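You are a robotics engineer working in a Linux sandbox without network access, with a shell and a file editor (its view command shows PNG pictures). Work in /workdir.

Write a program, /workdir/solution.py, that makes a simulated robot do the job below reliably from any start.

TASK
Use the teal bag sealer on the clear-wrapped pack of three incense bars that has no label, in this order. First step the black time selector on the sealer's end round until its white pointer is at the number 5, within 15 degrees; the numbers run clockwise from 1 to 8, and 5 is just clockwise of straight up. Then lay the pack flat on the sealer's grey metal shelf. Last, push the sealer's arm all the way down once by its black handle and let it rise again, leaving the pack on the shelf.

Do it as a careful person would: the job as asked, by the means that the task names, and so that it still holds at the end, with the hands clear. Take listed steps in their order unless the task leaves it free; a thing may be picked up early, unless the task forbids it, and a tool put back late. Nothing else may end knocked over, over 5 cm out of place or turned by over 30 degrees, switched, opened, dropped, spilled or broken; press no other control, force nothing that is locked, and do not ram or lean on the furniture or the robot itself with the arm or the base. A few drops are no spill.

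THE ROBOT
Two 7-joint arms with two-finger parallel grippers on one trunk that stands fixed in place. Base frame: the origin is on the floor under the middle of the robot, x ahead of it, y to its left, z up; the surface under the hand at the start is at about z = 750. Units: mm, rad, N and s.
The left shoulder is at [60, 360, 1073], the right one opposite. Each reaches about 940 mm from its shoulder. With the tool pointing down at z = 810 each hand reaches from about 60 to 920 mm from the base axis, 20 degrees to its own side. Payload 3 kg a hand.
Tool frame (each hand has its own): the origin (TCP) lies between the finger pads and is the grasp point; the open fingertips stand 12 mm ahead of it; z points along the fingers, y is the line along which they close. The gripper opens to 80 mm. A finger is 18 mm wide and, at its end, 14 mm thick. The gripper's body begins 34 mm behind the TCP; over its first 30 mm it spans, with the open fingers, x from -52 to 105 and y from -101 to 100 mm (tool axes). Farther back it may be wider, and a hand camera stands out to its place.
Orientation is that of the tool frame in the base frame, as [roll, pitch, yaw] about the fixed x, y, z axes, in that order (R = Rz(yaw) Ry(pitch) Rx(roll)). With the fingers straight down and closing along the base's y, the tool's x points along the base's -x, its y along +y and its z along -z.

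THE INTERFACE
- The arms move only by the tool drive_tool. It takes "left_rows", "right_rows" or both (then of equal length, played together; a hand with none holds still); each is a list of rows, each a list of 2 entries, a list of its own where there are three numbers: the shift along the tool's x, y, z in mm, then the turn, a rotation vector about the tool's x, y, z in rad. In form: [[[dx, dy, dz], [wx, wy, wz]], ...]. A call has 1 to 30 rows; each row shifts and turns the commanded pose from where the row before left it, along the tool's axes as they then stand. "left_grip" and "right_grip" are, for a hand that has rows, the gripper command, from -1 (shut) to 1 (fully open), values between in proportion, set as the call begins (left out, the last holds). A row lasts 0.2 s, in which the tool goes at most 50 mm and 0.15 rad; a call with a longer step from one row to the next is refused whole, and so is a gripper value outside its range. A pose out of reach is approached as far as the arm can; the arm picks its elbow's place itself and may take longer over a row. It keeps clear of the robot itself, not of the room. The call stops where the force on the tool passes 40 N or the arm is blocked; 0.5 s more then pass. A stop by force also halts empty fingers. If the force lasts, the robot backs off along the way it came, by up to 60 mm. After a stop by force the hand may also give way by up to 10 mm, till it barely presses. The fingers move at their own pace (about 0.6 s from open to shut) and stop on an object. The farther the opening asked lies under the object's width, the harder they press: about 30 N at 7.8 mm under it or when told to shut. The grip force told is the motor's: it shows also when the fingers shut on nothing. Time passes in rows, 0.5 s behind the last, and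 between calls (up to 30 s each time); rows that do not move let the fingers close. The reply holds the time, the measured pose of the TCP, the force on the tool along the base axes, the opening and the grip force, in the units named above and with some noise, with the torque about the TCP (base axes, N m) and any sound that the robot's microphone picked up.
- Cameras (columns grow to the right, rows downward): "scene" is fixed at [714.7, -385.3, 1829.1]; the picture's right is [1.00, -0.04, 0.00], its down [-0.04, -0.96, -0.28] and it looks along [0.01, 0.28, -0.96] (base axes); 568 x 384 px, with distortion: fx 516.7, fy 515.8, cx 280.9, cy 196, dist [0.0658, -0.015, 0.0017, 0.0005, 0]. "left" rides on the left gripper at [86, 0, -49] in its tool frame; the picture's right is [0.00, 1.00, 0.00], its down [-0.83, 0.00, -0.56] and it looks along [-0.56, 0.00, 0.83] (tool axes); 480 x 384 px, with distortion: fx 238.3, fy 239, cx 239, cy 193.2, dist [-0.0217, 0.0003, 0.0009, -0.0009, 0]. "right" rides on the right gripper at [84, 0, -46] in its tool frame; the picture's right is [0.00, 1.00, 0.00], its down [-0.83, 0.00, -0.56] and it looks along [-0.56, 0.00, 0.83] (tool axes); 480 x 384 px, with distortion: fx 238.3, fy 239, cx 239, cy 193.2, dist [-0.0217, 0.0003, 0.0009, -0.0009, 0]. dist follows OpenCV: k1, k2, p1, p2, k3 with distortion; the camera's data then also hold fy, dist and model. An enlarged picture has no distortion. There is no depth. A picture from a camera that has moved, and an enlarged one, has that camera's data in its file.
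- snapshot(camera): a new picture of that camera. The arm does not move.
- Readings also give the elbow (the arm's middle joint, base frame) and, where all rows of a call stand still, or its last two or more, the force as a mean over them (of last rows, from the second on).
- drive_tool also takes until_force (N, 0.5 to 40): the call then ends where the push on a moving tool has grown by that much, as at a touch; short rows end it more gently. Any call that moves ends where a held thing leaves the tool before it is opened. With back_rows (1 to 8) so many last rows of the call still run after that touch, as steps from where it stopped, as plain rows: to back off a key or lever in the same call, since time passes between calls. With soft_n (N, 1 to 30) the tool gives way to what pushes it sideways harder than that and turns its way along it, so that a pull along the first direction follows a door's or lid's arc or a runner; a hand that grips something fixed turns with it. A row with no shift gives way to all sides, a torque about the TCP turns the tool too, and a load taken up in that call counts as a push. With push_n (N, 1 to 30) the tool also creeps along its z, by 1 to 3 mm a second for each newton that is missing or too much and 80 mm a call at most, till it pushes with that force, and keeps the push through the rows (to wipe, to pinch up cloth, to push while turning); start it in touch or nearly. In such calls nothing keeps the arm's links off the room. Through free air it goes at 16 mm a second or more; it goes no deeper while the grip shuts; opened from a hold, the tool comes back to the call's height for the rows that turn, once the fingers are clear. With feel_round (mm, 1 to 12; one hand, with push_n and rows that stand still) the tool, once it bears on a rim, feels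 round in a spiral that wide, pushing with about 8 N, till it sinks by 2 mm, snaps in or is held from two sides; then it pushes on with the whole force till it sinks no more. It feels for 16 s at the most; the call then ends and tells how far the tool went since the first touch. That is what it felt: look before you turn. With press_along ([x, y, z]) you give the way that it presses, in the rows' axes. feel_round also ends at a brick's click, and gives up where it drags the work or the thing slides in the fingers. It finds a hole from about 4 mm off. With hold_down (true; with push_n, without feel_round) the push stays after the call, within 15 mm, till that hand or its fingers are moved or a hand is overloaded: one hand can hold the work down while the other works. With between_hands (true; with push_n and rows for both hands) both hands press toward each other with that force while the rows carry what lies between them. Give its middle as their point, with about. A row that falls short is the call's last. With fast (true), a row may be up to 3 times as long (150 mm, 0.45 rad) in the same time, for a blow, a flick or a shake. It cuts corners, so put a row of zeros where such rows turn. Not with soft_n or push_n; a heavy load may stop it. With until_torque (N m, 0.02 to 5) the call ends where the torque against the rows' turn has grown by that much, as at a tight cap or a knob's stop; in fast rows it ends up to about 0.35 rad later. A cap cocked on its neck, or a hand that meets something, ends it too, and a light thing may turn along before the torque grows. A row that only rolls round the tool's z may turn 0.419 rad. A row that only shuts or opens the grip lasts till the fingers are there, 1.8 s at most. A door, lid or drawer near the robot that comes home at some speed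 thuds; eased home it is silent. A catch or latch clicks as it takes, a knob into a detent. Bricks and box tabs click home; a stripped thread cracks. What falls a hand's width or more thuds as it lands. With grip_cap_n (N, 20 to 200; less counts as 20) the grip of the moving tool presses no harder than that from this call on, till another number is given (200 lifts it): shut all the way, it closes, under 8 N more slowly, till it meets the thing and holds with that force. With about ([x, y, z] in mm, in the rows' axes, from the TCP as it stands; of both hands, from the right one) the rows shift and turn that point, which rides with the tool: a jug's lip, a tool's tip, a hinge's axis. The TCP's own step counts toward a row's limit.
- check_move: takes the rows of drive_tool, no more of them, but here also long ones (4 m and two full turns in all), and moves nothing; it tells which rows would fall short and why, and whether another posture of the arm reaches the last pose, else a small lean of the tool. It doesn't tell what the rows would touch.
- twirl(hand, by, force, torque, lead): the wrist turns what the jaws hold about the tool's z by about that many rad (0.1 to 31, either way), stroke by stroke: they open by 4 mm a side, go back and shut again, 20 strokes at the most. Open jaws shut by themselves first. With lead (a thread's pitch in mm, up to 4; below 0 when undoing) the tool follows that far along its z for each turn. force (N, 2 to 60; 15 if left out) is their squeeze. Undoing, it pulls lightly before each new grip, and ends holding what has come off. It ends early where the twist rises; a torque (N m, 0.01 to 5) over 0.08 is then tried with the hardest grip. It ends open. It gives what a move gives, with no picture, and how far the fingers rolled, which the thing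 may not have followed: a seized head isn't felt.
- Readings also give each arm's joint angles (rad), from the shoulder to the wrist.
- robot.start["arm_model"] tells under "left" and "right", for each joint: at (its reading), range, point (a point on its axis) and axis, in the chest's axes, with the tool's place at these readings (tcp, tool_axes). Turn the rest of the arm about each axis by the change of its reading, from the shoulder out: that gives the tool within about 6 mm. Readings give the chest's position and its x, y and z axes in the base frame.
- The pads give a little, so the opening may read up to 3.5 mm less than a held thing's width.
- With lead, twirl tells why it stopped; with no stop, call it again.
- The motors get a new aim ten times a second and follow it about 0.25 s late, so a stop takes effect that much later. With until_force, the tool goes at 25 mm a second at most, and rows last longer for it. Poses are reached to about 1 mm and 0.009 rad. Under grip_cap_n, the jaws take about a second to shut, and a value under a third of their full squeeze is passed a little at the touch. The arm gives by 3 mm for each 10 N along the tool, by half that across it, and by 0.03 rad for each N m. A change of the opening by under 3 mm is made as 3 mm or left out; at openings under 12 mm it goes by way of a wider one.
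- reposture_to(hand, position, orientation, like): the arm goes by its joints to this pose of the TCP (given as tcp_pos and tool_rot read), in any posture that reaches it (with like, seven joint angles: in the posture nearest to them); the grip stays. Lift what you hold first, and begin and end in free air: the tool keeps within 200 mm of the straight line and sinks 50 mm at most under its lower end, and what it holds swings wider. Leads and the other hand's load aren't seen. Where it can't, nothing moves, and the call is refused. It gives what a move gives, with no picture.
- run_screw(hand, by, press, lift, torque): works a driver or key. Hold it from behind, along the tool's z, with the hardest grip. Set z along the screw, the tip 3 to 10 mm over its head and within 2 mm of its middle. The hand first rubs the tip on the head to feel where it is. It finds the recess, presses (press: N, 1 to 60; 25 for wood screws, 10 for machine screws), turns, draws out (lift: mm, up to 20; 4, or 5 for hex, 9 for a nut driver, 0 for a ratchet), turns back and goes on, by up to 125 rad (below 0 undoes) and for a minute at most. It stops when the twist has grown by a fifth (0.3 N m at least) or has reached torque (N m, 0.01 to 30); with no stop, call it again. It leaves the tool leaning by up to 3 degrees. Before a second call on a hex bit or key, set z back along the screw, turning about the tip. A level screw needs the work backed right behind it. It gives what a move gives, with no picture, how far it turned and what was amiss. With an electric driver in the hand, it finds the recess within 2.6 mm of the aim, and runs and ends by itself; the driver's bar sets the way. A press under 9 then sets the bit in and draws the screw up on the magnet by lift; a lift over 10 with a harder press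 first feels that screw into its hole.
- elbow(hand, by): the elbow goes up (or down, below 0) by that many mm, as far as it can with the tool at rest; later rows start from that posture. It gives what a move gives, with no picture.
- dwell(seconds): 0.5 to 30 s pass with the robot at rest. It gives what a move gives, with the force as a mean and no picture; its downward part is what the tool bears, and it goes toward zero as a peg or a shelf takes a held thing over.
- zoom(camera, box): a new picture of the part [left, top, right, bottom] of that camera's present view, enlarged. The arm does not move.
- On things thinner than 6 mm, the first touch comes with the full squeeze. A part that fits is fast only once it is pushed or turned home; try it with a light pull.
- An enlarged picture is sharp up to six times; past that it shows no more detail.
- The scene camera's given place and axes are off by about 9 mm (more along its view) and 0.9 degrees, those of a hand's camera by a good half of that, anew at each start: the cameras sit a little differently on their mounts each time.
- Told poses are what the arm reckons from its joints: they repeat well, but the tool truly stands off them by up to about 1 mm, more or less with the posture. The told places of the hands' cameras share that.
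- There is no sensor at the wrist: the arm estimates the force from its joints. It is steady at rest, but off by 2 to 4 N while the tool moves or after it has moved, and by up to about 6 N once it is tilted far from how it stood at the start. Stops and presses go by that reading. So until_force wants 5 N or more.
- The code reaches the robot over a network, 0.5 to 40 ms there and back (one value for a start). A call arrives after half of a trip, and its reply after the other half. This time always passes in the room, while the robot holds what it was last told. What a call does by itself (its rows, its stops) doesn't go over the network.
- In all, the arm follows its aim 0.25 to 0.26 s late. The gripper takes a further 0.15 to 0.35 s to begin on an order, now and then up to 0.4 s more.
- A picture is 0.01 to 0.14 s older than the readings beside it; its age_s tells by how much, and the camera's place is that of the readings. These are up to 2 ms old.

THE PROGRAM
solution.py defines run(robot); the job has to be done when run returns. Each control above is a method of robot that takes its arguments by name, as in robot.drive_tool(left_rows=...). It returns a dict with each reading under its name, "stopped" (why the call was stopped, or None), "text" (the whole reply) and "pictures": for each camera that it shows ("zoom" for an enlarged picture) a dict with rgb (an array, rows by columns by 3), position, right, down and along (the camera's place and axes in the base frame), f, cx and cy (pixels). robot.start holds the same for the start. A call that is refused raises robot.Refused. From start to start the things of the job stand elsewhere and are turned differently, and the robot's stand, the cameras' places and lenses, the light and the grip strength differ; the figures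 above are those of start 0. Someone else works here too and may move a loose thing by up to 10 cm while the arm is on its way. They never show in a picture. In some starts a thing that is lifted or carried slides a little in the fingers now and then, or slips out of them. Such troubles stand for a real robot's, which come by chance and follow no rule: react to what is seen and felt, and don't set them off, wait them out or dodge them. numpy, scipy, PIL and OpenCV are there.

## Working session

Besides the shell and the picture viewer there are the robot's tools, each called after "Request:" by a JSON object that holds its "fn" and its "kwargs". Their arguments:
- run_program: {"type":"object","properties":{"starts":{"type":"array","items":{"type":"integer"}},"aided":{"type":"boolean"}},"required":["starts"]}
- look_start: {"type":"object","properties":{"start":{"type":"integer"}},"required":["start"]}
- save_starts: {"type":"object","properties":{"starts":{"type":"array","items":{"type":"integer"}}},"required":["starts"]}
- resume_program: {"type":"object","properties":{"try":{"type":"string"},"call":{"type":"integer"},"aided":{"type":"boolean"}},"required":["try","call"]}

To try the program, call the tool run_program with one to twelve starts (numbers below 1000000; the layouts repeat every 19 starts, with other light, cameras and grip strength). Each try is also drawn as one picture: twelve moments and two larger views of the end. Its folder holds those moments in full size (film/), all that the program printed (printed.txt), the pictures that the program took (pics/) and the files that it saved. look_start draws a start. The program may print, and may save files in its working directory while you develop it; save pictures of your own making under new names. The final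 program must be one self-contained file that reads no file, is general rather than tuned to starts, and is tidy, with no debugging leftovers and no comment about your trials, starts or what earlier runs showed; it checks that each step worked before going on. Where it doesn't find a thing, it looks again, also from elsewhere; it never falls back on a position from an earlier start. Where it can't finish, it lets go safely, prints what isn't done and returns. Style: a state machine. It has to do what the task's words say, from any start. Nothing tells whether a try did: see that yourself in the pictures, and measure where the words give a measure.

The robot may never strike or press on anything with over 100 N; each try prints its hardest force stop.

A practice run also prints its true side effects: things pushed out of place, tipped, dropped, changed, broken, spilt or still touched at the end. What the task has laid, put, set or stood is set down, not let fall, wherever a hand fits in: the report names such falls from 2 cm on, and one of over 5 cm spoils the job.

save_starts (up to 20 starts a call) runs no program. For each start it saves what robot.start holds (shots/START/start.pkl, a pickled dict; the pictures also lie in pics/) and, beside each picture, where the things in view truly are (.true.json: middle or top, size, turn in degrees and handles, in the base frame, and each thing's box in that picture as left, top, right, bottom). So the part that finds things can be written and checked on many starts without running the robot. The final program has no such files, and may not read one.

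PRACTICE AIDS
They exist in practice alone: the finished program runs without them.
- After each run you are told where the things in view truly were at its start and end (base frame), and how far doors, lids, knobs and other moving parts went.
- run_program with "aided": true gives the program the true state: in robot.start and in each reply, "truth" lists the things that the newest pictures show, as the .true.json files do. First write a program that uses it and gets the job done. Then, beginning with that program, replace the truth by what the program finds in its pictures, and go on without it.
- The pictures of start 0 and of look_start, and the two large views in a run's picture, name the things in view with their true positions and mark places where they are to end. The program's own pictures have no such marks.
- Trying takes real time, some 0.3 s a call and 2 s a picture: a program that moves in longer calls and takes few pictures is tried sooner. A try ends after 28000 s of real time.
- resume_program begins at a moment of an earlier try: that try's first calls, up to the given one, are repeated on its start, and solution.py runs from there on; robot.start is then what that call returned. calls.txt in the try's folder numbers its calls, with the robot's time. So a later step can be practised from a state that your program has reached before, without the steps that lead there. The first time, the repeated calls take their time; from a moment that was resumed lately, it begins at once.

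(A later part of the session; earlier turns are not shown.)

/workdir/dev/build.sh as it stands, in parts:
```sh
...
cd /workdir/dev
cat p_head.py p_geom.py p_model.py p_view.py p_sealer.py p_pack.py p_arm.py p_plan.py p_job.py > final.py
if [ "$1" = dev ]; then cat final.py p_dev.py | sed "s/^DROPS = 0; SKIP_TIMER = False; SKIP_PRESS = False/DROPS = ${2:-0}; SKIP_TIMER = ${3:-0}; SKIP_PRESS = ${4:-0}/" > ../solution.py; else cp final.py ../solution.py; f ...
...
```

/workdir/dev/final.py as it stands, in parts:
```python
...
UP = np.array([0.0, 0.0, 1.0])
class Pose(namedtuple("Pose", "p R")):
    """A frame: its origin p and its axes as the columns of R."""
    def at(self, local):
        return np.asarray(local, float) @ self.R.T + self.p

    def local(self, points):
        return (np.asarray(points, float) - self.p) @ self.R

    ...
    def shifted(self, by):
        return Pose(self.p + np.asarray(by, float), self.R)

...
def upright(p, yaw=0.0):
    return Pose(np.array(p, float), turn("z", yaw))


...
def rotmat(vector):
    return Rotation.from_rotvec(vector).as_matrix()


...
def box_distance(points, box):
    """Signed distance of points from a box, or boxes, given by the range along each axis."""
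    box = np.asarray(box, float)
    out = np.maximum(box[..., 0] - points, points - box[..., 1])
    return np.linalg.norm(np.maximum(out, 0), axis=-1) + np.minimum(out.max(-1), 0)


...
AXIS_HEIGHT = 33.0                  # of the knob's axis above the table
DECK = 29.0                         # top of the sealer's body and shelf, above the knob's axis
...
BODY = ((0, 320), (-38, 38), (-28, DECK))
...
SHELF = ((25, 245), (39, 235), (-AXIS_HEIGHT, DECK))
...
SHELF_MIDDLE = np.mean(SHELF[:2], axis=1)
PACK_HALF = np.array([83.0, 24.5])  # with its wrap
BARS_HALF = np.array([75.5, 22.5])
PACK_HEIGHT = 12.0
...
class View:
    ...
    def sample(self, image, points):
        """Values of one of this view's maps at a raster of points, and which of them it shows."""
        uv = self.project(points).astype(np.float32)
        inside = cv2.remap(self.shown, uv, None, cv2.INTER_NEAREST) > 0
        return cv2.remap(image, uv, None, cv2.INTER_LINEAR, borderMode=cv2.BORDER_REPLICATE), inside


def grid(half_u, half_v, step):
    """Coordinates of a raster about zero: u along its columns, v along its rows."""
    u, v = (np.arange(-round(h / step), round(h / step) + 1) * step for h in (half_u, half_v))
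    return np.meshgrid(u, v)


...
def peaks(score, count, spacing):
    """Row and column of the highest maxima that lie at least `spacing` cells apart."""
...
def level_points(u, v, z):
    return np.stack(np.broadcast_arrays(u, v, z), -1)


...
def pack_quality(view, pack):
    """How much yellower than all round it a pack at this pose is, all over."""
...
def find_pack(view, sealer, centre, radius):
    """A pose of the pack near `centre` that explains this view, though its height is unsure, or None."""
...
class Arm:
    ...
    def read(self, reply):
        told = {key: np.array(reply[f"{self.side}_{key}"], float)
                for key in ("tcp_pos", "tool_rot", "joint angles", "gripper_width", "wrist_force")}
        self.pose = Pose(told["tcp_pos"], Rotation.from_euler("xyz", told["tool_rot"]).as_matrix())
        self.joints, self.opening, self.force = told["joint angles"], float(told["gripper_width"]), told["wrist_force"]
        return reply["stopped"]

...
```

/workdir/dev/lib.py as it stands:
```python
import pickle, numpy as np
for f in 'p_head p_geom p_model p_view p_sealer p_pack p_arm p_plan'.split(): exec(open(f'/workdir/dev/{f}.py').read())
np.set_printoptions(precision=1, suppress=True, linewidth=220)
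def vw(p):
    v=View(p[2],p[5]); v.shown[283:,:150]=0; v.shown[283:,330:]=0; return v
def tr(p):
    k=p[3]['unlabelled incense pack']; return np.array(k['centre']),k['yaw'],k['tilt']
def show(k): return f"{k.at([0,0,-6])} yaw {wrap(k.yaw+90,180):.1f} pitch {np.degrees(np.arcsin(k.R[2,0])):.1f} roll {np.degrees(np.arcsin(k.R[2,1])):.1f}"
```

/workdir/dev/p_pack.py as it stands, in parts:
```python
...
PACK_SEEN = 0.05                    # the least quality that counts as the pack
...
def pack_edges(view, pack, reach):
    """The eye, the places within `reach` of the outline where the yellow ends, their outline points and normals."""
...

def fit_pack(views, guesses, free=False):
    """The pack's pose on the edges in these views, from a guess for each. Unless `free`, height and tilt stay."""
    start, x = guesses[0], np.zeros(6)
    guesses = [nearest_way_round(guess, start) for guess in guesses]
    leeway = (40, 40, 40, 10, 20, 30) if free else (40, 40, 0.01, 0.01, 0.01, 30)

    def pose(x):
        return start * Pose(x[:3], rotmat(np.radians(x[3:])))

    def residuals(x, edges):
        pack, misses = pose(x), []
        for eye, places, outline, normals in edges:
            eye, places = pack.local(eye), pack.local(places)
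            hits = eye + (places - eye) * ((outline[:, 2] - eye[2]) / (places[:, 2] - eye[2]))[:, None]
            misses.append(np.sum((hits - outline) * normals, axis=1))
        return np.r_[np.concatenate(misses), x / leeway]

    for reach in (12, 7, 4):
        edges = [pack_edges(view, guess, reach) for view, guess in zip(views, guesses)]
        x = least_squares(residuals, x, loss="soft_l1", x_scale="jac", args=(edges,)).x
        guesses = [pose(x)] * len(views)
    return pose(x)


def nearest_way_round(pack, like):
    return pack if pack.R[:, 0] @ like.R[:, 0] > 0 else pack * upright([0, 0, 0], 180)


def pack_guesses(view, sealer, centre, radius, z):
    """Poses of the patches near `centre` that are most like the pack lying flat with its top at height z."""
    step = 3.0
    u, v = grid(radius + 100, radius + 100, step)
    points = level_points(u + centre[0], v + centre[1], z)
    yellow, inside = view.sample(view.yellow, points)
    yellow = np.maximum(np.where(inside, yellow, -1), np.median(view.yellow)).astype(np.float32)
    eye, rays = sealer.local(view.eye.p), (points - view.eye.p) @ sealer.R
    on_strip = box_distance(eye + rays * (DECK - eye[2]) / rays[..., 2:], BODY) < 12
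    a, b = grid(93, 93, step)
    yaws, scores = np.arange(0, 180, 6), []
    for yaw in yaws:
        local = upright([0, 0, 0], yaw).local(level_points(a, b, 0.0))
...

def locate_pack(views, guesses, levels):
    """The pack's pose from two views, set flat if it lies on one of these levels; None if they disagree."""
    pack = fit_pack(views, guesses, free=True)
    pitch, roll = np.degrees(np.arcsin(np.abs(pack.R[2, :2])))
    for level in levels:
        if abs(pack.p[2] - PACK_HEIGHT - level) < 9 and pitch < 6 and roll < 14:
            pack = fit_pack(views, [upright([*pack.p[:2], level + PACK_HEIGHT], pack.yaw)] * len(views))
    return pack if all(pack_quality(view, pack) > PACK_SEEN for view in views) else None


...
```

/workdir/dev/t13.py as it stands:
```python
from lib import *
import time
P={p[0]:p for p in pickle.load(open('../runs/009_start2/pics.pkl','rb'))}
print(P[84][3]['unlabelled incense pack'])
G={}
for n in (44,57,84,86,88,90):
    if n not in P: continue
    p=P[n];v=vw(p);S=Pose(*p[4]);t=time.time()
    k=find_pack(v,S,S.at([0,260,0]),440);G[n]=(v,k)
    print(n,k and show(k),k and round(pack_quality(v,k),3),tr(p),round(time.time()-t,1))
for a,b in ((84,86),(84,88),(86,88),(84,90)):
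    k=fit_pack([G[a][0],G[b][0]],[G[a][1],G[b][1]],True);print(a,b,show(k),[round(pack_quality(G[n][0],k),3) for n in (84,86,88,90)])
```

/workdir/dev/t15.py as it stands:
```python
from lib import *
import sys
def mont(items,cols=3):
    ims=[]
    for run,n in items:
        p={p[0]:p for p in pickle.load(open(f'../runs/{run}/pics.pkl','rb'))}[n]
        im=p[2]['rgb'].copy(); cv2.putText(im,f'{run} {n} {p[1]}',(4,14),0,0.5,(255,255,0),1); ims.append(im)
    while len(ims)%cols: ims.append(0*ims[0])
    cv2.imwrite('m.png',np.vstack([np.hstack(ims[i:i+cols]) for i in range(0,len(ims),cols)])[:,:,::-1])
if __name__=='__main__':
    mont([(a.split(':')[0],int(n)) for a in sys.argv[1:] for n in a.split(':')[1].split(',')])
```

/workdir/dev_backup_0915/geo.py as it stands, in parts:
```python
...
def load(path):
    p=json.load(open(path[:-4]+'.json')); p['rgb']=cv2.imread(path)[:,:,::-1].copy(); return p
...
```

Request:
{"fn": "run_program", "kwargs": {"starts": [12,17,18,14,26,23], "aided": true}}

```text
start 12: the program ran to its end; ended at 139 s after 79 calls; force stops 0; side effects: sealer arm was not taken as far as it goes; picture: runs/013_start12/film.png
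truly, at the start (base frame, mm): sealer time dial middle [642.0, -310.0, 783.0], turned to 38.6 degrees (shut 0.0, open 270.0); unlabelled incense pack middle [597.0, 10.0, 756.0], turned -94.0 degrees; sealer shelf top [785.0, -205.0, 812.0], turned -90.0 degrees; sealer arm middle [804.0, -310.0, 917.0], turned to -0.0 degrees (shut 0.0, open 30.0)
truly, at the end (base frame, mm): sealer time dial middle [642.0, -310.0, 783.0], turned to 38.6 degrees (shut 0.0, open 270.0); unlabelled incense pack middle [784.0, -173.0, 818.0], turned -105.0 degrees; sealer shelf top [785.0, -205.0, 812.0], turned -90.0 degrees; sealer arm middle [804.0, -310.0, 917.0], turned to -0.0 degrees (shut 0.0, open 30.0); new cellophane bag middle [538.0, -75.0, 750.0]; new cellophane bag middle [538.0, -155.0, 750.0]; packing tape roll middle [487.0, 129.0, 774.0], turned -90.0 degrees
truly, parts that move: sealer time dial turns from 0 (shut) to 270 (open) degrees: 38.6 at the start, 38.6 to 38.6 on the way, 38.6 at the end; sealer arm turns from 0 (shut) to 30 (open) degrees: -0 at the start, -0 to -0 on the way, -0 at the end
injected drop 31 from shelf
carry: drop
injected drop -2 from shelf
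carry: drop
Done.
find_sealer@0 measure_sealer@1 read_timer@11 survey@14 pick@20 recover@29 survey@33 pick@40 recover@49 survey@53 pick@60 survey@73

start 17: the program ran to its end; ended at 150 s after 74 calls; force stops 0; side effects: sealer arm was not taken as far as it goes; picture: runs/013_start17/film.png
truly, at the start (base frame, mm): sealer time dial middle [542.0, -310.0, 783.0], turned to 38.6 degrees (shut 0.0, open 270.0); unlabelled incense pack middle [527.0, 74.0, 756.0], turned 48.0 degrees; sealer shelf top [685.0, -205.0, 812.0], turned -90.0 degrees; sealer arm middle [704.0, -310.0, 917.0], turned to -0.0 degrees (shut 0.0, open 30.0)
truly, at the end (base frame, mm): sealer time dial middle [542.0, -310.0, 783.0], turned to 38.6 degrees (shut 0.0, open 270.0); unlabelled incense pack middle [684.0, -173.0, 818.0], turned -60.0 degrees; sealer shelf top [685.0, -205.0, 812.0], turned -90.0 degrees; sealer arm middle [704.0, -310.0, 917.0], turned to -0.0 degrees (shut 0.0, open 30.0); new cellophane bag middle [438.0, -75.0, 750.0]; new cellophane bag middle [438.0, -155.0, 750.0]; packing tape roll middle [387.0, 129.0, 774.0], turned -90.0 degrees
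truly, parts that move: sealer time dial turns from 0 (shut) to 270 (open) degrees: 38.6 at the start, 38.6 to 38.6 on the way, 38.6 at the end; sealer arm turns from 0 (shut) to 30 (open) degrees: -0 at the start, -0 to -0 on the way, -0 at the end
    27 carry stopped in row 5 (right hand): the held thing left the tool; the commanded pose is now the measured one {}
carry: the right hand was stopped: stopped in row 5 (right hand): the held thing left the tool; the commanded pose is now the measured one
injected drop 26 from shelf
carry: drop
Done.
find_sealer@0 measure_sealer@1 read_timer@11 survey@14 pick@20 recover@27 survey@30 pick@36 recover@45 survey@49 pick@55 survey@68

start 18: the program ran to its end; ended at 178 s after 93 calls; force stops 0; side effects: sealer arm was not taken as far as it goes; picture: runs/013_start18/film.png
truly, at the start (base frame, mm): sealer time dial middle [742.0, -360.0, 783.0], turned to 38.6 degrees (shut 0.0, open 270.0); unlabelled incense pack middle [652.0, -55.0, 756.0], turned 89.0 degrees; sealer shelf top [885.0, -255.0, 812.0], turned -90.0 degrees; sealer arm middle [904.0, -360.0, 917.0], turned to -0.0 degrees (shut 0.0, open 30.0); packing tape roll middle [587.0, 79.0, 774.0], turned -90.0 degrees
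truly, at the end (base frame, mm): sealer time dial middle [742.0, -360.0, 783.0], turned to 38.6 degrees (shut 0.0, open 270.0); unlabelled incense pack middle [826.0, -227.0, 818.0], turned 0.0 degrees; sealer shelf top [885.0, -255.0, 812.0], turned -90.0 degrees; sealer arm middle [904.0, -360.0, 917.0], turned to -0.0 degrees (shut 0.0, open 30.0); new cellophane bag middle [636.0, -123.0, 750.0]; new cellophane bag middle [638.0, -205.0, 750.0]; packing tape roll middle [587.0, 79.0, 774.0], turned -90.0 degrees
truly, parts that move: sealer time dial turns from 0 (shut) to 270 (open) degrees: 38.6 at the start, 38.6 to 38.6 on the way, 38.6 at the end; sealer arm turns from 0 (shut) to 30 (open) degrees: -0 at the start, -0 to -0 on the way, -0 at the end
injected drop 22 from shelf
carry: drop
injected drop -18 from shelf
carry: drop
Done.
find_sealer@0 measure_sealer@1 read_timer@11 survey@14 pick@20 recover@29 survey@33 slide@40 survey@49 pick@55 recover@64 survey@68 pick@74 survey@88

start 14: the program ran to its end; ended at 131 s after 77 calls; force stops 0; side effects: sealer arm was not taken as far as it goes; picture: runs/013_start14/film.png
truly, at the start (base frame, mm): sealer time dial middle [779.0, 341.0, 783.0], turned to 38.6 degrees (shut 0.0, open 270.0); unlabelled incense pack middle [538.0, 584.0, 756.0], turned -36.0 degrees; sealer shelf top [806.0, 516.0, 812.0], turned -45.0 degrees; sealer arm middle [894.0, 455.0, 917.0], turned to -0.0 degrees (shut 0.0, open 30.0); packing tape roll middle [359.0, 542.0, 774.0], turned -45.0 degrees
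truly, at the end (base frame, mm): sealer time dial middle [779.0, 341.0, 783.0], turned to 38.6 degrees (shut 0.0, open 270.0); unlabelled incense pack middle [782.0, 540.0, 818.0], turned -15.0 degrees; sealer shelf top [806.0, 516.0, 812.0], turned -45.0 degrees; sealer arm middle [894.0, 455.0, 917.0], turned to -0.0 degrees (shut 0.0, open 30.0); new cellophane bag middle [539.0, 433.0, 750.0]; new cellophane bag middle [596.0, 377.0, 750.0]; packing tape roll middle [359.0, 542.0, 774.0], turned -45.0 degrees
truly, parts that move: sealer time dial turns from 0 (shut) to 270 (open) degrees: 38.6 at the start, 38.6 to 38.6 on the way, 38.6 at the end; sealer arm turns from 0 (shut) to 30 (open) degrees: -0 at the start, -0 to -0 on the way, -0 at the end
injected drop -12 from shelf
carry: drop
injected drop -22 from shelf
carry: drop
Done.
find_sealer@0 measure_sealer@1 read_timer@11 survey@14 pick@20 recover@29 survey@33 pick@40 recover@49 survey@53 pick@59 survey@72

start 26: the program ran to its end; ended at 478 s after 229 calls; force stops 0; side effects: pack plain was dropped, not set down; sealer arm was not taken as far as it goes; unlabelled incense pack was let fall 6 cm into its place; picture: runs/013_start26/film.png
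truly, at the start (base frame, mm): sealer time dial middle [742.0, -360.0, 783.0], turned to 38.6 degrees (shut 0.0, open 270.0); unlabelled incense pack middle [753.0, 14.0, 756.0], turned 1.0 degrees; sealer shelf top [885.0, -255.0, 812.0], turned -90.0 degrees; sealer arm middle [904.0, -360.0, 917.0], turned to -0.0 degrees (shut 0.0, open 30.0); packing tape roll middle [587.0, 79.0, 774.0], turned -90.0 degrees
truly, at the end (base frame, mm): sealer time dial middle [742.0, -360.0, 783.0], turned to 38.6 degrees (shut 0.0, open 270.0); unlabelled incense pack middle [800.0, -101.0, 775.0], turned 71.0 degrees; sealer shelf top [885.0, -255.0, 812.0], turned -90.0 degrees; sealer arm middle [904.0, -360.0, 917.0], turned to -0.0 degrees (shut 0.0, open 30.0); packing tape roll middle [587.0, 79.0, 774.0], turned -90.0 degrees; resin lump middle [601.0, 215.0, 752.0], turned -39.0 degrees; sheet of paper middle [610.0, 312.0, 750.0], its own corners [[458.0, 411.0, 750.0], [567.0, 135.0, 750.0], [762.0, 213.0, 750.0], [653.0, 489.0, 750.0]], 100% lying open; new cellophane bag middle [638.0, -125.0, 750.0]
truly, parts that move: sealer time dial turns from 0 (shut) to 270 (open) degrees: 38.6 at the start, 38.6 to 38.6 on the way, 38.6 at the end; sealer arm turns from 0 (shut) to 30 (open) degrees: -0 at the start, -0 to -0 on the way, -0 at the end
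injected drop 11 from shelf
carry: drop
measure_pack: the views of the pack don't agree
measure_pack: the pack isn't seen again
survey: the pack is nowhere to be seen
measure_pack: the pack isn't seen again
survey: the pack is nowhere to be seen
measure_pack: the pack isn't seen again
survey: the pack is nowhere to be seen
measure_pack: the views of the pack don't agree
measure_pack: the views of the pack don't agree
measure_pack: the pack isn't seen again
survey: the pack is nowhere to be seen
measure_pack: the views of the pack don't agree
survey: the pack is nowhere to be seen
measure_pack: the pack isn't seen again
survey: the pack is nowhere to be seen
measure_pack: the right hand fell short by 12 mm
measure_pack: the views of the pack don't agree
measure_pack: the pack isn't seen again
measure_pack: the views of the pack don't agree
Not done: lay the pack on the shelf
find_sealer@0 measure_sealer@1 read_timer@13 survey@16 pick@22 recover@32 survey@36 recover@47 survey@48 recover@59 survey@60 recover@68 survey@69 recover@83 survey@84 recover@92 survey@93 recover@105 survey@106 recover@114 survey@115 recover@121 survey@122 recover@128 survey@129 recover@143 survey@144 recover@153 survey@154 recover@162 survey@163 recover@172 survey@173 recover@182 survey@183 recover@191 survey@192 recover@196 survey@197 recover@207 survey@208 recover@218 survey@219 recover@227 give_up@228

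start 23: the program ran to its end; ended at 452 s after 218 calls; force stops 0; side effects: sealer arm was not taken as far as it goes; unlabelled incense pack was let fall 4 cm into its place; picture: runs/013_start23/film.png
truly, at the start (base frame, mm): sealer time dial middle [592.0, -360.0, 783.0], turned to 38.6 degrees (shut 0.0, open 270.0); unlabelled incense pack middle [529.0, -35.0, 756.0], turned 98.0 degrees; sealer shelf top [735.0, -255.0, 812.0], turned -90.0 degrees; sealer arm middle [754.0, -360.0, 917.0], turned to -0.0 degrees (shut 0.0, open 30.0); packing tape roll middle [437.0, 79.0, 774.0], turned -90.0 degrees
truly, at the end (base frame, mm): sealer time dial middle [592.0, -360.0, 783.0], turned to 38.6 degrees (shut 0.0, open 270.0); unlabelled incense pack middle [611.0, -90.0, 775.0], turned -94.0 degrees; sealer shelf top [735.0, -255.0, 812.0], turned -90.0 degrees; sealer arm middle [754.0, -360.0, 917.0], turned to -0.0 degrees (shut 0.0, open 30.0); sheet of paper middle [460.0, 312.0, 750.0], its own corners [[308.0, 411.0, 750.0], [417.0, 135.0, 750.0], [612.0, 213.0, 750.0], [503.0, 489.0, 750.0]], 100% lying open; resin lump middle [451.0, 215.0, 752.0], turned -39.0 degrees; packing tape roll middle [437.0, 79.0, 774.0], turned -90.0 degrees; tape strip middle [300.0, 529.0, 750.0], turned -84.0 degrees
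truly, parts that move: sealer time dial turns from 0 (shut) to 270 (open) degrees: 38.6 at the start, 38.6 to 38.6 on the way, 38.6 at the end; sealer arm turns from 0 (shut) to 30 (open) degrees: -0 at the start, -0 to -0 on the way, -0 at the end
injected drop 21 from shelf
carry: drop
measure_pack: the views of the pack don't agree
measure_pack: the views of the pack don't agree
measure_pack: the views of the pack don't agree
survey: the pack is nowhere to be seen
measure_pack: the pack isn't seen again
survey: the pack is nowhere to be seen
measure_pack: the right hand fell short by 6 mm
measure_pack: the views of the pack don't agree
measure_pack: the views of the pack don't agree
measure_pack: the right hand fell short by 10 mm
survey: the pack is nowhere to be seen
measure_pack: the views of the pack don't agree
measure_pack: the right hand fell short by 21 mm
measure_pack: the views of the pack don't agree
measure_pack: the views of the pack don't agree
measure_pack: the views of the pack don't agree
measure_pack: the views of the pack don't agree
survey: the pack is nowhere to be seen
measure_pack: the right hand fell short by 15 mm
Not done: lay the pack on the shelf
find_sealer@0 measure_sealer@1 read_timer@11 survey@14 pick@20 recover@29 survey@33 recover@43 survey@44 recover@53 survey@54 recover@63 survey@64 recover@75 survey@76 recover@88 survey@89 recover@98 survey@99 recover@103 survey@104 recover@116 survey@117 recover@127 survey@128 recover@136 survey@137 recover@145 survey@146 recover@153 survey@154 recover@159 survey@160 recover@168 survey@169 recover@176 survey@177 recover@187 survey@188 recover@196 survey@197 recover@205 survey@206 recover@216 give_up@217
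```

```bash
cd /workdir/dev; python3 - <<'E'
import pickle
for r in ('013_start26','013_start23'):
    P=pickle.load(open(f'../runs/{r}/pics.pkl','rb'))
    print(r,[(p[0],p[1][0]) for p in P if 33<p[0]<70]); print(P[-1][3]['unlabelled incense pack'])
E
grep -B3 "== recover" ../runs/013_start23/log.txt | grep " t=" | cut -c1-190 | sed -n 1,12p
```

```text
013_start26 [(39, 's'), (41, 's'), (43, 's'), (45, 's'), (47, 'm'), (50, 's'), (53, 'm'), (55, 'm'), (57, 'm'), (59, 'm'), (62, 's'), (64, 's'), (66, 's'), (68, 's')]
{'name': 'unlabelled incense pack', 'centre': [800.0, -101.0, 775.0], 'size': [49.0, 166.0, 12.0], 'yaw': 71.0, 'tilt': 91, 'foot_top_z': [750.0, 799.0]}
013_start23 [(35, 's'), (37, 'm'), (39, 'm'), (41, 'm'), (43, 'm'), (47, 's'), (49, 's'), (51, 's'), (53, 'm'), (57, 's'), (59, 's'), (61, 'm'), (63, 'm'), (67, 's'), (69, 's')]
{'name': 'unlabelled incense pack', 'centre': [611.0, -90.0, 775.0], 'size': [49.0, 166.0, 12.0], 'yaw': -94.0, 'tilt': 91, 'foot_top_z': [750.0, 799.0]}
  29 t=46.6 r n=1 {'right_grip': 0.55} p=[624.3, -109.2, 844.6] F=[0.7, -0.1, -0.3] w=62.3 q=[0.16, 0.54, 0.27, 1.96, -0.22, 0.67, 0.38] el=[ 285. -302. 1302.]  
  74 t=136.7 r n=3 {} p=[580.0, -139.8, 1094.5] F=[1.1, 0.1, -0.3] w=80.1 q=[0.04, 0.04, 0.37, 1.96, -0.02, 1.14, 0.41] el=[ 147. -327. 1386.]  
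  97 t=184.8 r n=9 {} p=[399.4, -269.9, 1114.7] F=[-1.4, -1.2, 0.9] w=80.1 q=[-0.1, -0.68, 0.31, 2.56, 0.2, 1.25, 0.07] el=[ -76. -321. 1368.]  
  103 t=198.6 r n=3 {} p=[328.0, 352.7, 1045.4] F=[0.5, -1.7, 0.7] w=80.1 q=[0.84, 0.88, 0.7, 0.96, -0.53, 1.46, 1.41] el=[ 209. -112. 1225.]  
  136 t=267.9 r n=3 {} p=[410.7, 293.8, 1046.3] F=[0.7, -1.2, -0.7] w=80.1 q=[0.62, 0.81, 0.77, 1.13, -0.53, 1.4, 1.31] el=[ 246. -158. 1249.]  
  144 t=287.6 r n=9 {} p=[400.4, -269.6, 1114.3] F=[0.5, -0.8, -2.0] w=80.1 q=[-0.28, -0.73, 0.45, 2.56, 0.31, 1.28, -0.02] el=[ -78. -282. 1359.]  
  159 t=319.5 r n=3 {} p=[412.8, 291.5, 1047.5] F=[0.8, -1.1, 0.2] w=80.1 q=[0.56, 0.84, 0.86, 1.13, -0.6, 1.42, 1.33] el=[ 255. -162. 1245.]  
  204 t=422.6 r n=7 {} p=[329.4, -60.3, 1114.4] F=[2.5, -0.5, 1.0] w=80.1 q=[-0.31, -0.86, 0.91, 2.39, 0.65, 1.42, 0.27] el=[-117. -235. 1317.]  
  216 t=450.4 r n=3 {} p=[412.2, 294.2, 1047.0] F=[2.7, -1.7, 2.0] w=80.1 q=[-1.45, -1.0, 1.96, 1.09, 0.9, 1.53, 0.73] el=[ 101.  -69. 1216.]  
```

```bash
cd /workdir/dev; python3 t15.py 013_start26:39,43,47 013_start23:35,47,51
```

```text
(no output)
```

View /workdir/dev/m.png

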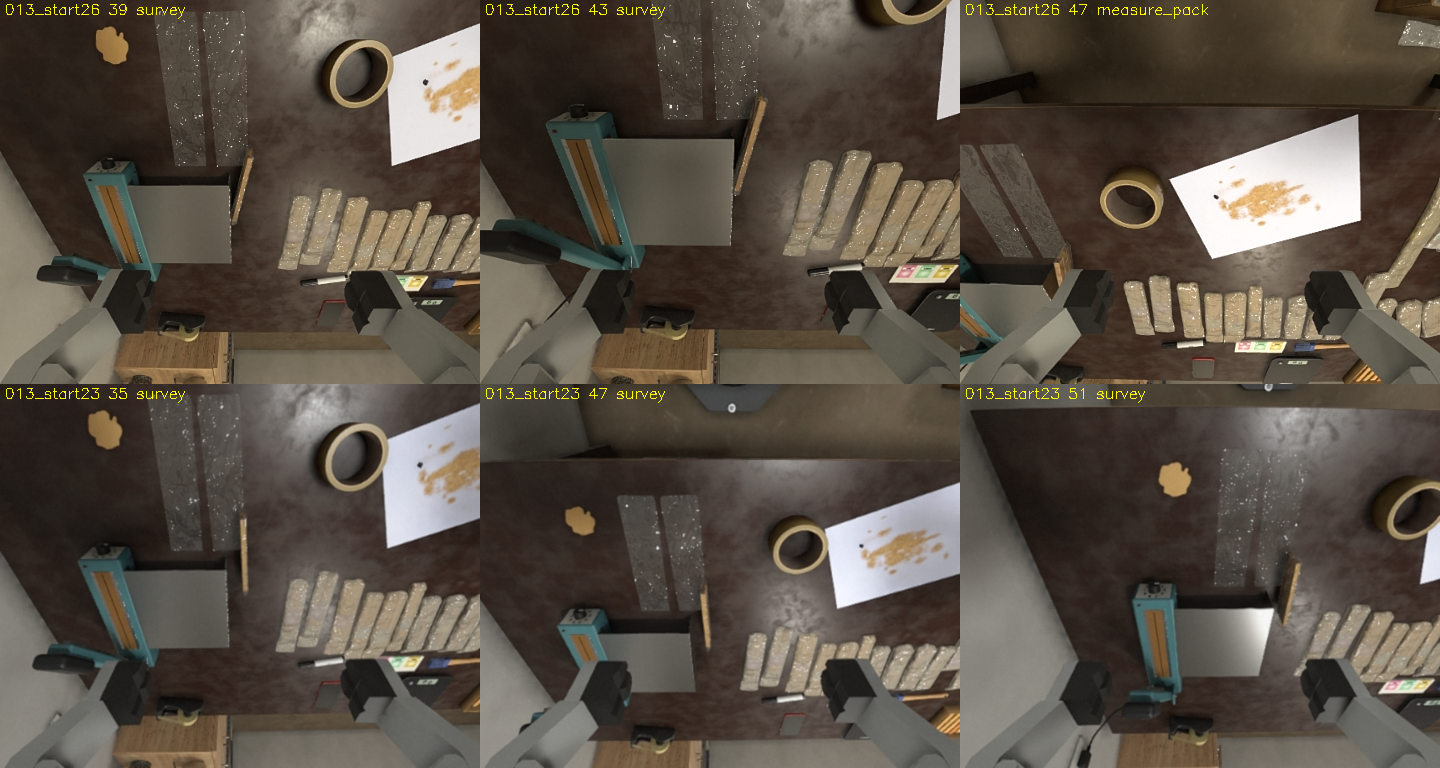

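```bash
cd /workdir/dev; cat > t18.py <<'E'
from lib import *
import time
for run in ('013_start26','013_start23'):
    P=[p for p in pickle.load(open(f'../runs/{run}/pics.pkl','rb')) if 33<p[0]<75]
    for p in P:
        v=vw(p);S=Pose(*p[4]);k=find_pack(v,S,S.at([0,260,0]),440)
        if k: print(run,p[0],p[1],'eye',S.local(v.eye.p),S.local(k.p),show(k)[20:],round(float(pack_quality(v,k)),3))
E
python3 t18.py; grep -h "free fit" ../runs/01[123]*/log.txt | grep -v start2[36] | sed 's/.*q //' | tr -d '[],' | sort -n | awk '$1>0.05' | head -8 | tr '\n' ';'; grep -h "free fit" ../runs/013_start2[36]/log.txt | cut -c1-120
```

```text
013_start26 45 survey eye [-283.7   87.1  380.1] [-171.2  442.7  -51.6] yaw 28.3 pitch -33.5 roll -51.4 0.087
013_start26 47 measure_pack eye [-385.8  549.7  309.3] [-153.8  645.    -6.4] yaw 49.9 pitch 26.6 roll -12.4 0.052
013_start26 50 survey eye [-353.8  297.   379.7] [-199.2   63.6  -15.6] 8] yaw 51.8 pitch 42.7 roll 34.8 0.08
013_start23 35 survey eye [-217.5  255.9  408. ] [-130.3  619.4  -24.2] yaw -59.6 pitch 63.9 roll -26.0 0.064
013_start23 37 measure_pack eye [-346.9  615.9  307.5] [ 15.6 263.1 -13.7] 6] yaw -86.9 pitch 0.8 roll -81.3 0.079
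013_start23 39 measure_pack eye [-276.8  615.1  307.5] [ 11.8 248.5 -19.4] 5] yaw -45.3 pitch 31.2 roll -27.2 0.094
013_start23 41 measure_pack eye [-212.2  615.1  307.6] [-14.4 286.5  14. ] yaw -40.6 pitch 34.7 roll -12.5 0.096
013_start23 43 measure_pack eye [-346.3  504.9  307.3] [ 40.3 232.6 -44.3]  ] yaw -82.1 pitch 8.6 roll -3.3 0.071
013_start23 51 survey eye [-287.1   85.5  377.2] [ 22.4 285.7 -35.7] yaw 57.3 pitch -50.2 roll 10.8 0.059
013_start23 53 measure_pack eye [-59.  391.2 307. ] [  6.8 276.   -0.8] yaw -87.8 pitch 2.1 roll -85.7 0.089
013_start23 59 survey eye [-286.7   87.3  377. ] [ 21.3 284.3 -33.3] yaw 57.6 pitch -50.0 roll 11.3 0.065
013_start23 61 measure_pack eye [-60.4 390.  307.8] [  6.3 276.2  -0.5] yaw -87.4 pitch 2.7 roll -85.4 0.084
0.06 -0.06;0.07 -0.0;0.07 -0.02;0.08 -0.02;0.08 -0.03;0.09 -0.03;0.09 0.2;0.1 -0.03;   free fit [527.1 -36.7 754.5] pitch/roll [-0.6  2.4] q [0.12, 0.22]
   free fit [452.1 278.1 771.6] pitch/roll [ 46.  -27.2] q [-0.08, 0.0]
   free fit [607.2 -87.2 790.3] pitch/roll [ 2.7 43.7] q [0.09, -0.03]
   free fit [609.7 -94.1 773.8] pitch/roll [12.  39.6] q [0.08, -0.02]
   free fit [613.5 -93.5 775.5] pitch/roll [13.2 38.5] q [0.08, -0.03]
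   free fit [605.7 -90.4 785. ] pitch/roll [ -0.3 -87. ] q [0.05, -0.16]
   free fit [446.6 278.4 793. ] pitch/roll [ 44.3 -28.7] q [0.01, 0.0]
   free fit [610.  -93.8 774.5] pitch/roll [12.6 40.4] q [0.07, -0.02]
   free fit [441.6 279.8 790.9] pitch/roll [ 33.7 -42.9] q [-0.01, 0.0]
   free fit [606.4 -87.8 789.2] pitch/roll [ 7.  43.9] q [0.1, -0.03]
   free fit [608.  -87.3 789.5] pitch/roll [ 1.9 43.5] q [0.1, -0.04]
   free fit [750.5  16.3 755.8] pitch/roll [ 0.5 -1.3] q [0.15, 0.24]
   free fit [578.3  89.9 719.2] pitch/roll [-48.9  -8.6] q [-0.02, -0.02]
   free fit [610.1 283.4 754.9] pitch/roll [ 41.5 -18.6] q [-0.06, 0.04]
   free fit [617.1 297.9 743.1] pitch/roll [ 44.  -29.6] q [0.06, -0.06]
   free fit [610.7 283.  754.8] pitch/roll [ 41.6 -19.1] q [-0.06, 0.04]
   free fit [619.3 297.  742.3] pitch/roll [ 41.4 -26.7] q [0.07, -0.0]
   free fit [601.6 307.8 755.6] pitch/roll [ 16.1 -23.1] q [-0.04, -0.02]
```

```bash
cd /workdir/dev; python3 - <<'E'
s=open('p_pack.py').read()
a=s.index('def fit_pack('); b=s.index('def locate_pack(')
s=s[:a]+'''def fit_pack(views, guesses, free=False):
    """The pack's pose on the edges in these views, from a guess for each. Unless `free`, height and tilt stay."""
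    start, x = guesses[0], np.zeros(6)
    guesses = [nearest_way_round(guess, start) for guess in guesses]
    leeway = (40, 40, 30, 8, 15, 30) if free else (40, 40, 0.01, 0.01, 0.01, 30)

    def pose(x):
        return start * Pose(x[:3], rotmat(np.radians(x[3:])))

    def residuals(x, edges):
        pack, misses = pose(x), []
        for eye, places, outline, normals in edges:
            eye, places = pack.local(eye), pack.local(places)
            hits = eye + (places - eye) * ((outline[:, 2] - eye[2]) / (places[:, 2] - eye[2]))[:, None]
            misses.append(np.sum((hits - outline) * normals, axis=1))
        misses = np.concatenate(misses)
        return np.r_[misses / (1 + misses ** 2 / 4) ** 0.25, x / leeway]

    for reach in (12, 7, 4):
        edges = [pack_edges(view, guess, reach) for view, guess in zip(views, guesses)]
        x = least_squares(residuals, x, x_scale="jac", args=(edges,)).x
        guesses = [pose(x)] * len(views)
    return pose(x)


def nearest_way_round(pack, like):
    return pack if pack.R[:, 0] @ like.R[:, 0] > 0 else pack * upright([0, 0, 0], 180)


def yellow_patches(views, sealer, centre, radius, half):
    """Contrasts and poses of the level patches of this size, near `centre`, that are yellow in all these views."""
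    step = 3.0
    u, v = grid(radius + 100, radius + 100, step)
    points = level_points(u, v, 0.0) + centre
    yellows, allowed = [], np.hypot(u, v) <= radius
    for view in views:
        yellow, inside = view.sample(view.yellow - np.median(view.yellow), points)
        yellows.append(np.maximum(yellow, 0) * inside)
        eye, rays = sealer.local(view.eye.p), (points - view.eye.p) @ sealer.R
        allowed &= inside & (box_distance(eye + rays * (DECK - eye[2]) / rays[..., 2:], BODY) > 12)
    yellow, yaws, scores = np.min(yellows, axis=0), np.arange(0, 180, 6), []
    for yaw in yaws:
        local = upright([0, 0, 0], yaw).local(level_points(*grid(93, 93, step), 0.0))
        depth = np.min(half - np.abs(local[..., :2]), axis=-1)
        bars, ring = depth > 1, (depth < -2) & (depth > -14)
        scores.append(cv2.filter2D(yellow, -1, (bars / bars.sum() - ring / ring.sum()).astype(np.float32)))
    score = np.max(scores, axis=0) * allowed
    return [(score[cell], upright(points[cell], yaws[np.argmax([s[cell] for s in scores])]))
            for cell in peaks(score, 7, 14) if score[cell] > 0.03]


def find_pack(view, sealer, centre, radius):
    """A pose of the pack near `centre` that explains this view, though its height is unsure, or None."""
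    best, found = PACK_SEEN, None
    for level in np.linspace(-AXIS_HEIGHT, DECK, 3):
        middle = [*centre[:2], sealer.p[2] + level + PACK_HEIGHT]
        for _, guess in yellow_patches([view], sealer, middle, radius, BARS_HALF):
            pack = fit_pack([view], [guess], free=True)
            quality = pack_quality(view, pack)
            if quality > best:
                best, found = quality, pack
    return found


def find_standing_pack(views, sealer):
    """The pose of the upper edge of a pack that stands on its long edge beside the shelf, or None."""
    centre = sealer.at([*SHELF_MIDDLE, 38 - AXIS_HEIGHT])
    for contrast, edge in yellow_patches(views, sealer, centre, 220, np.array([BARS_HALF[0], PACK_HEIGHT / 2])):
        if contrast > STANDS and 0 < box_distance(sealer.local(edge.p)[:2], SHELF[:2]) < 80:
            return edge.shifted((2 * PACK_HALF[1] - 38) * UP)
    return None


'''+s[b:]
open('p_pack.py','w').write(s)
E
cat > t19.py <<'E'
from lib import *
import glob
def test(run,ns):
    P={p[0]:p for p in pickle.load(open(f'../runs/{run}/pics.pkl','rb'))}
    vs=[vw(P[n]) for n in ns];S=Pose(*P[ns[0]][4]);c,yaw,tilt=tr(P[ns[-1]])
    R=[(round(float(s),3),S.local(e.p)[:2],round(e.yaw)) for s,e in yellow_patches(vs,S,S.at([*SHELF_MIDDLE,5]),220,np.array([75.5,6])) if 0 < box_distance(S.local(e.p)[:2], SHELF[:2]) < 80]
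    print(run,ns,R[:2],'true',S.local(c),yaw+90,tilt)
test('013_start26',(39,));test('013_start26',(39,43));test('013_start26',(39,41,43));test('013_start26',(39,43,45))
test('013_start23',(35,49));test('013_start23',(35,49,51));test('013_start23',(35,53));test('013_start23',(51,53))
test('009_start2',(84,88));test('012_start12',(69,71));test('012_start8',(58,60));test('012_start13',(99,101))
E
python3 t19.py; python3 t18.py; python3 t13.py | tail -8
```

```text
013_start26 (39,) [(0.149, array([ 45.1, 260.1]), 168), (0.12, array([  3.1, 269.1]), 168)] true [ 50.7 258.4  -9.1] 161.0 91
013_start26 (39, 43) [(0.157, array([ 48.1, 260.1]), 168), (0.118, array([  6.1, 269.1]), 168)] true [ 50.7 258.4  -9.1] 161.0 91
013_start26 (39, 41, 43) [(0.142, array([ 48.1, 260.1]), 168), (0.111, array([  6.1, 269.1]), 168)] true [ 50.7 258.4  -9.1] 161.0 91
013_start26 (39, 43, 45) [(0.126, array([ 48.1, 260.1]), 168), (0.106, array([  6.1, 269.1]), 168)] true [ 50.7 258.4  -9.1] 161.0 91
013_start23 (35, 49) [(0.174, array([ 14.7, 268.7]), 0), (0.124, array([ 59.7, 268.8]), 0)] true [ 11.3 270.4  -9.3] -4.0 91
013_start23 (35, 49, 51) [(0.167, array([ 11.7, 268.7]), 0), (0.122, array([ 56.7, 268.8]), 0)] true [ 11.3 270.4  -9.3] -4.0 91
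013_start23 (35, 53) [(0.141, array([ 11.7, 268.7]), 0), (0.104, array([-30.3, 265.6]), 0)] true [ 11.3 270.4  -9.3] -4.0 91
013_start23 (51, 53) [(0.15, array([  8.7, 268.7]), 0), (0.106, array([-33.3, 265.6]), 6)] true [ 11.3 270.4  -9.3] -4.0 91
009_start2 (84, 88) [(0.139, array([-29.8, 260.3]), 150), (0.09, array([  9.2, 239.2]), 150)] true [-41.3 248.4   3.5] -29.0 25
012_start12 (69, 71) [(0.11, array([ 30.8, 275.6]), 0), (0.072, array([-11.2, 272.9]), 6)] true [ 37.9 260.3 -28.3] 3.0 0
012_start8 (58, 60) [(0.077, array([ 24.9, 290.6]), 30), (0.05, array([ 64. , 308.4]), 24)] true [ 48.1 280.3 -27.7] 29.0 0
012_start13 (99, 101) [(0.05, array([-23.7, 287.3]), 48)] true [ 23.5 302.1 -27.9] 40.0 0
013_start23 37 measure_pack eye [-346.9  615.9  307.5] [ 46.3 227.6 -39.5] 8] yaw -82.2 pitch 4.9 roll -33.3 0.099
013_start23 39 measure_pack eye [-276.8  615.1  307.5] [ 11.7 249.1 -18.9]  ] yaw -45.7 pitch 31.0 roll -27.2 0.094
013_start23 41 measure_pack eye [-212.2  615.1  307.6] [ 12.7 250.5 -19.3] 7] yaw -59.3 pitch 24.1 roll -14.6 0.103
013_start23 43 measure_pack eye [-346.3  504.9  307.3] [ 33.4 237.5 -37.6] 8] yaw -83.3 pitch 7.1 roll -1.2 0.068
013_start23 51 survey eye [-287.1   85.5  377.2] [ 22.3 285.1 -34.5] yaw 58.2 pitch -49.5 roll 11.5 0.056
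013_start23 59 survey eye [-286.7   87.3  377. ] [ 20.2 283.8 -32.2] yaw 56.7 pitch -50.5 roll 10.9 0.068
84 [705.9 -62.8 802.3] yaw 59.8 pitch -4.1 roll -17.0 0.2 (array([708., -61., 788.]), -119.0, 25) 1.5
86 [708.  -60.9 789.4] yaw 57.9 pitch -20.7 roll -9.1 0.182 (array([708., -61., 788.]), -119.0, 25) 1.4
88 [708.2 -60.9 792. ] yaw 56.4 pitch -22.4 roll -9.0 0.244 (array([708., -61., 788.]), -119.0, 25) 1.5
90 [708.9 -59.8 789.6] yaw 56.9 pitch -19.9 roll -12.6 0.118 (array([708., -61., 788.]), -119.0, 25) 1.5
84 86 [709.5 -61.3 786.9] yaw 57.2 pitch -22.0 roll -17.5 [np.float32(0.197), np.float32(0.182), np.float32(0.245), np.float32(0.118)]
84 88 [709.8 -61.5 787.7] yaw 57.2 pitch -17.8 roll -12.0 [np.float32(0.196), np.float32(0.186), np.float32(0.244), np.float32(0.117)]
86 88 [708.8 -60.9 788.2] yaw 56.9 pitch -21.2 roll -11.9 [np.float32(0.198), np.float32(0.184), np.float32(0.243), np.float32(0.115)]
84 90 [709.4 -60.9 788. ] yaw 56.9 pitch -20.8 roll -14.0 [np.float32(0.196), np.float32(0.187), np.float32(0.243), np.float32(0.116)]
```

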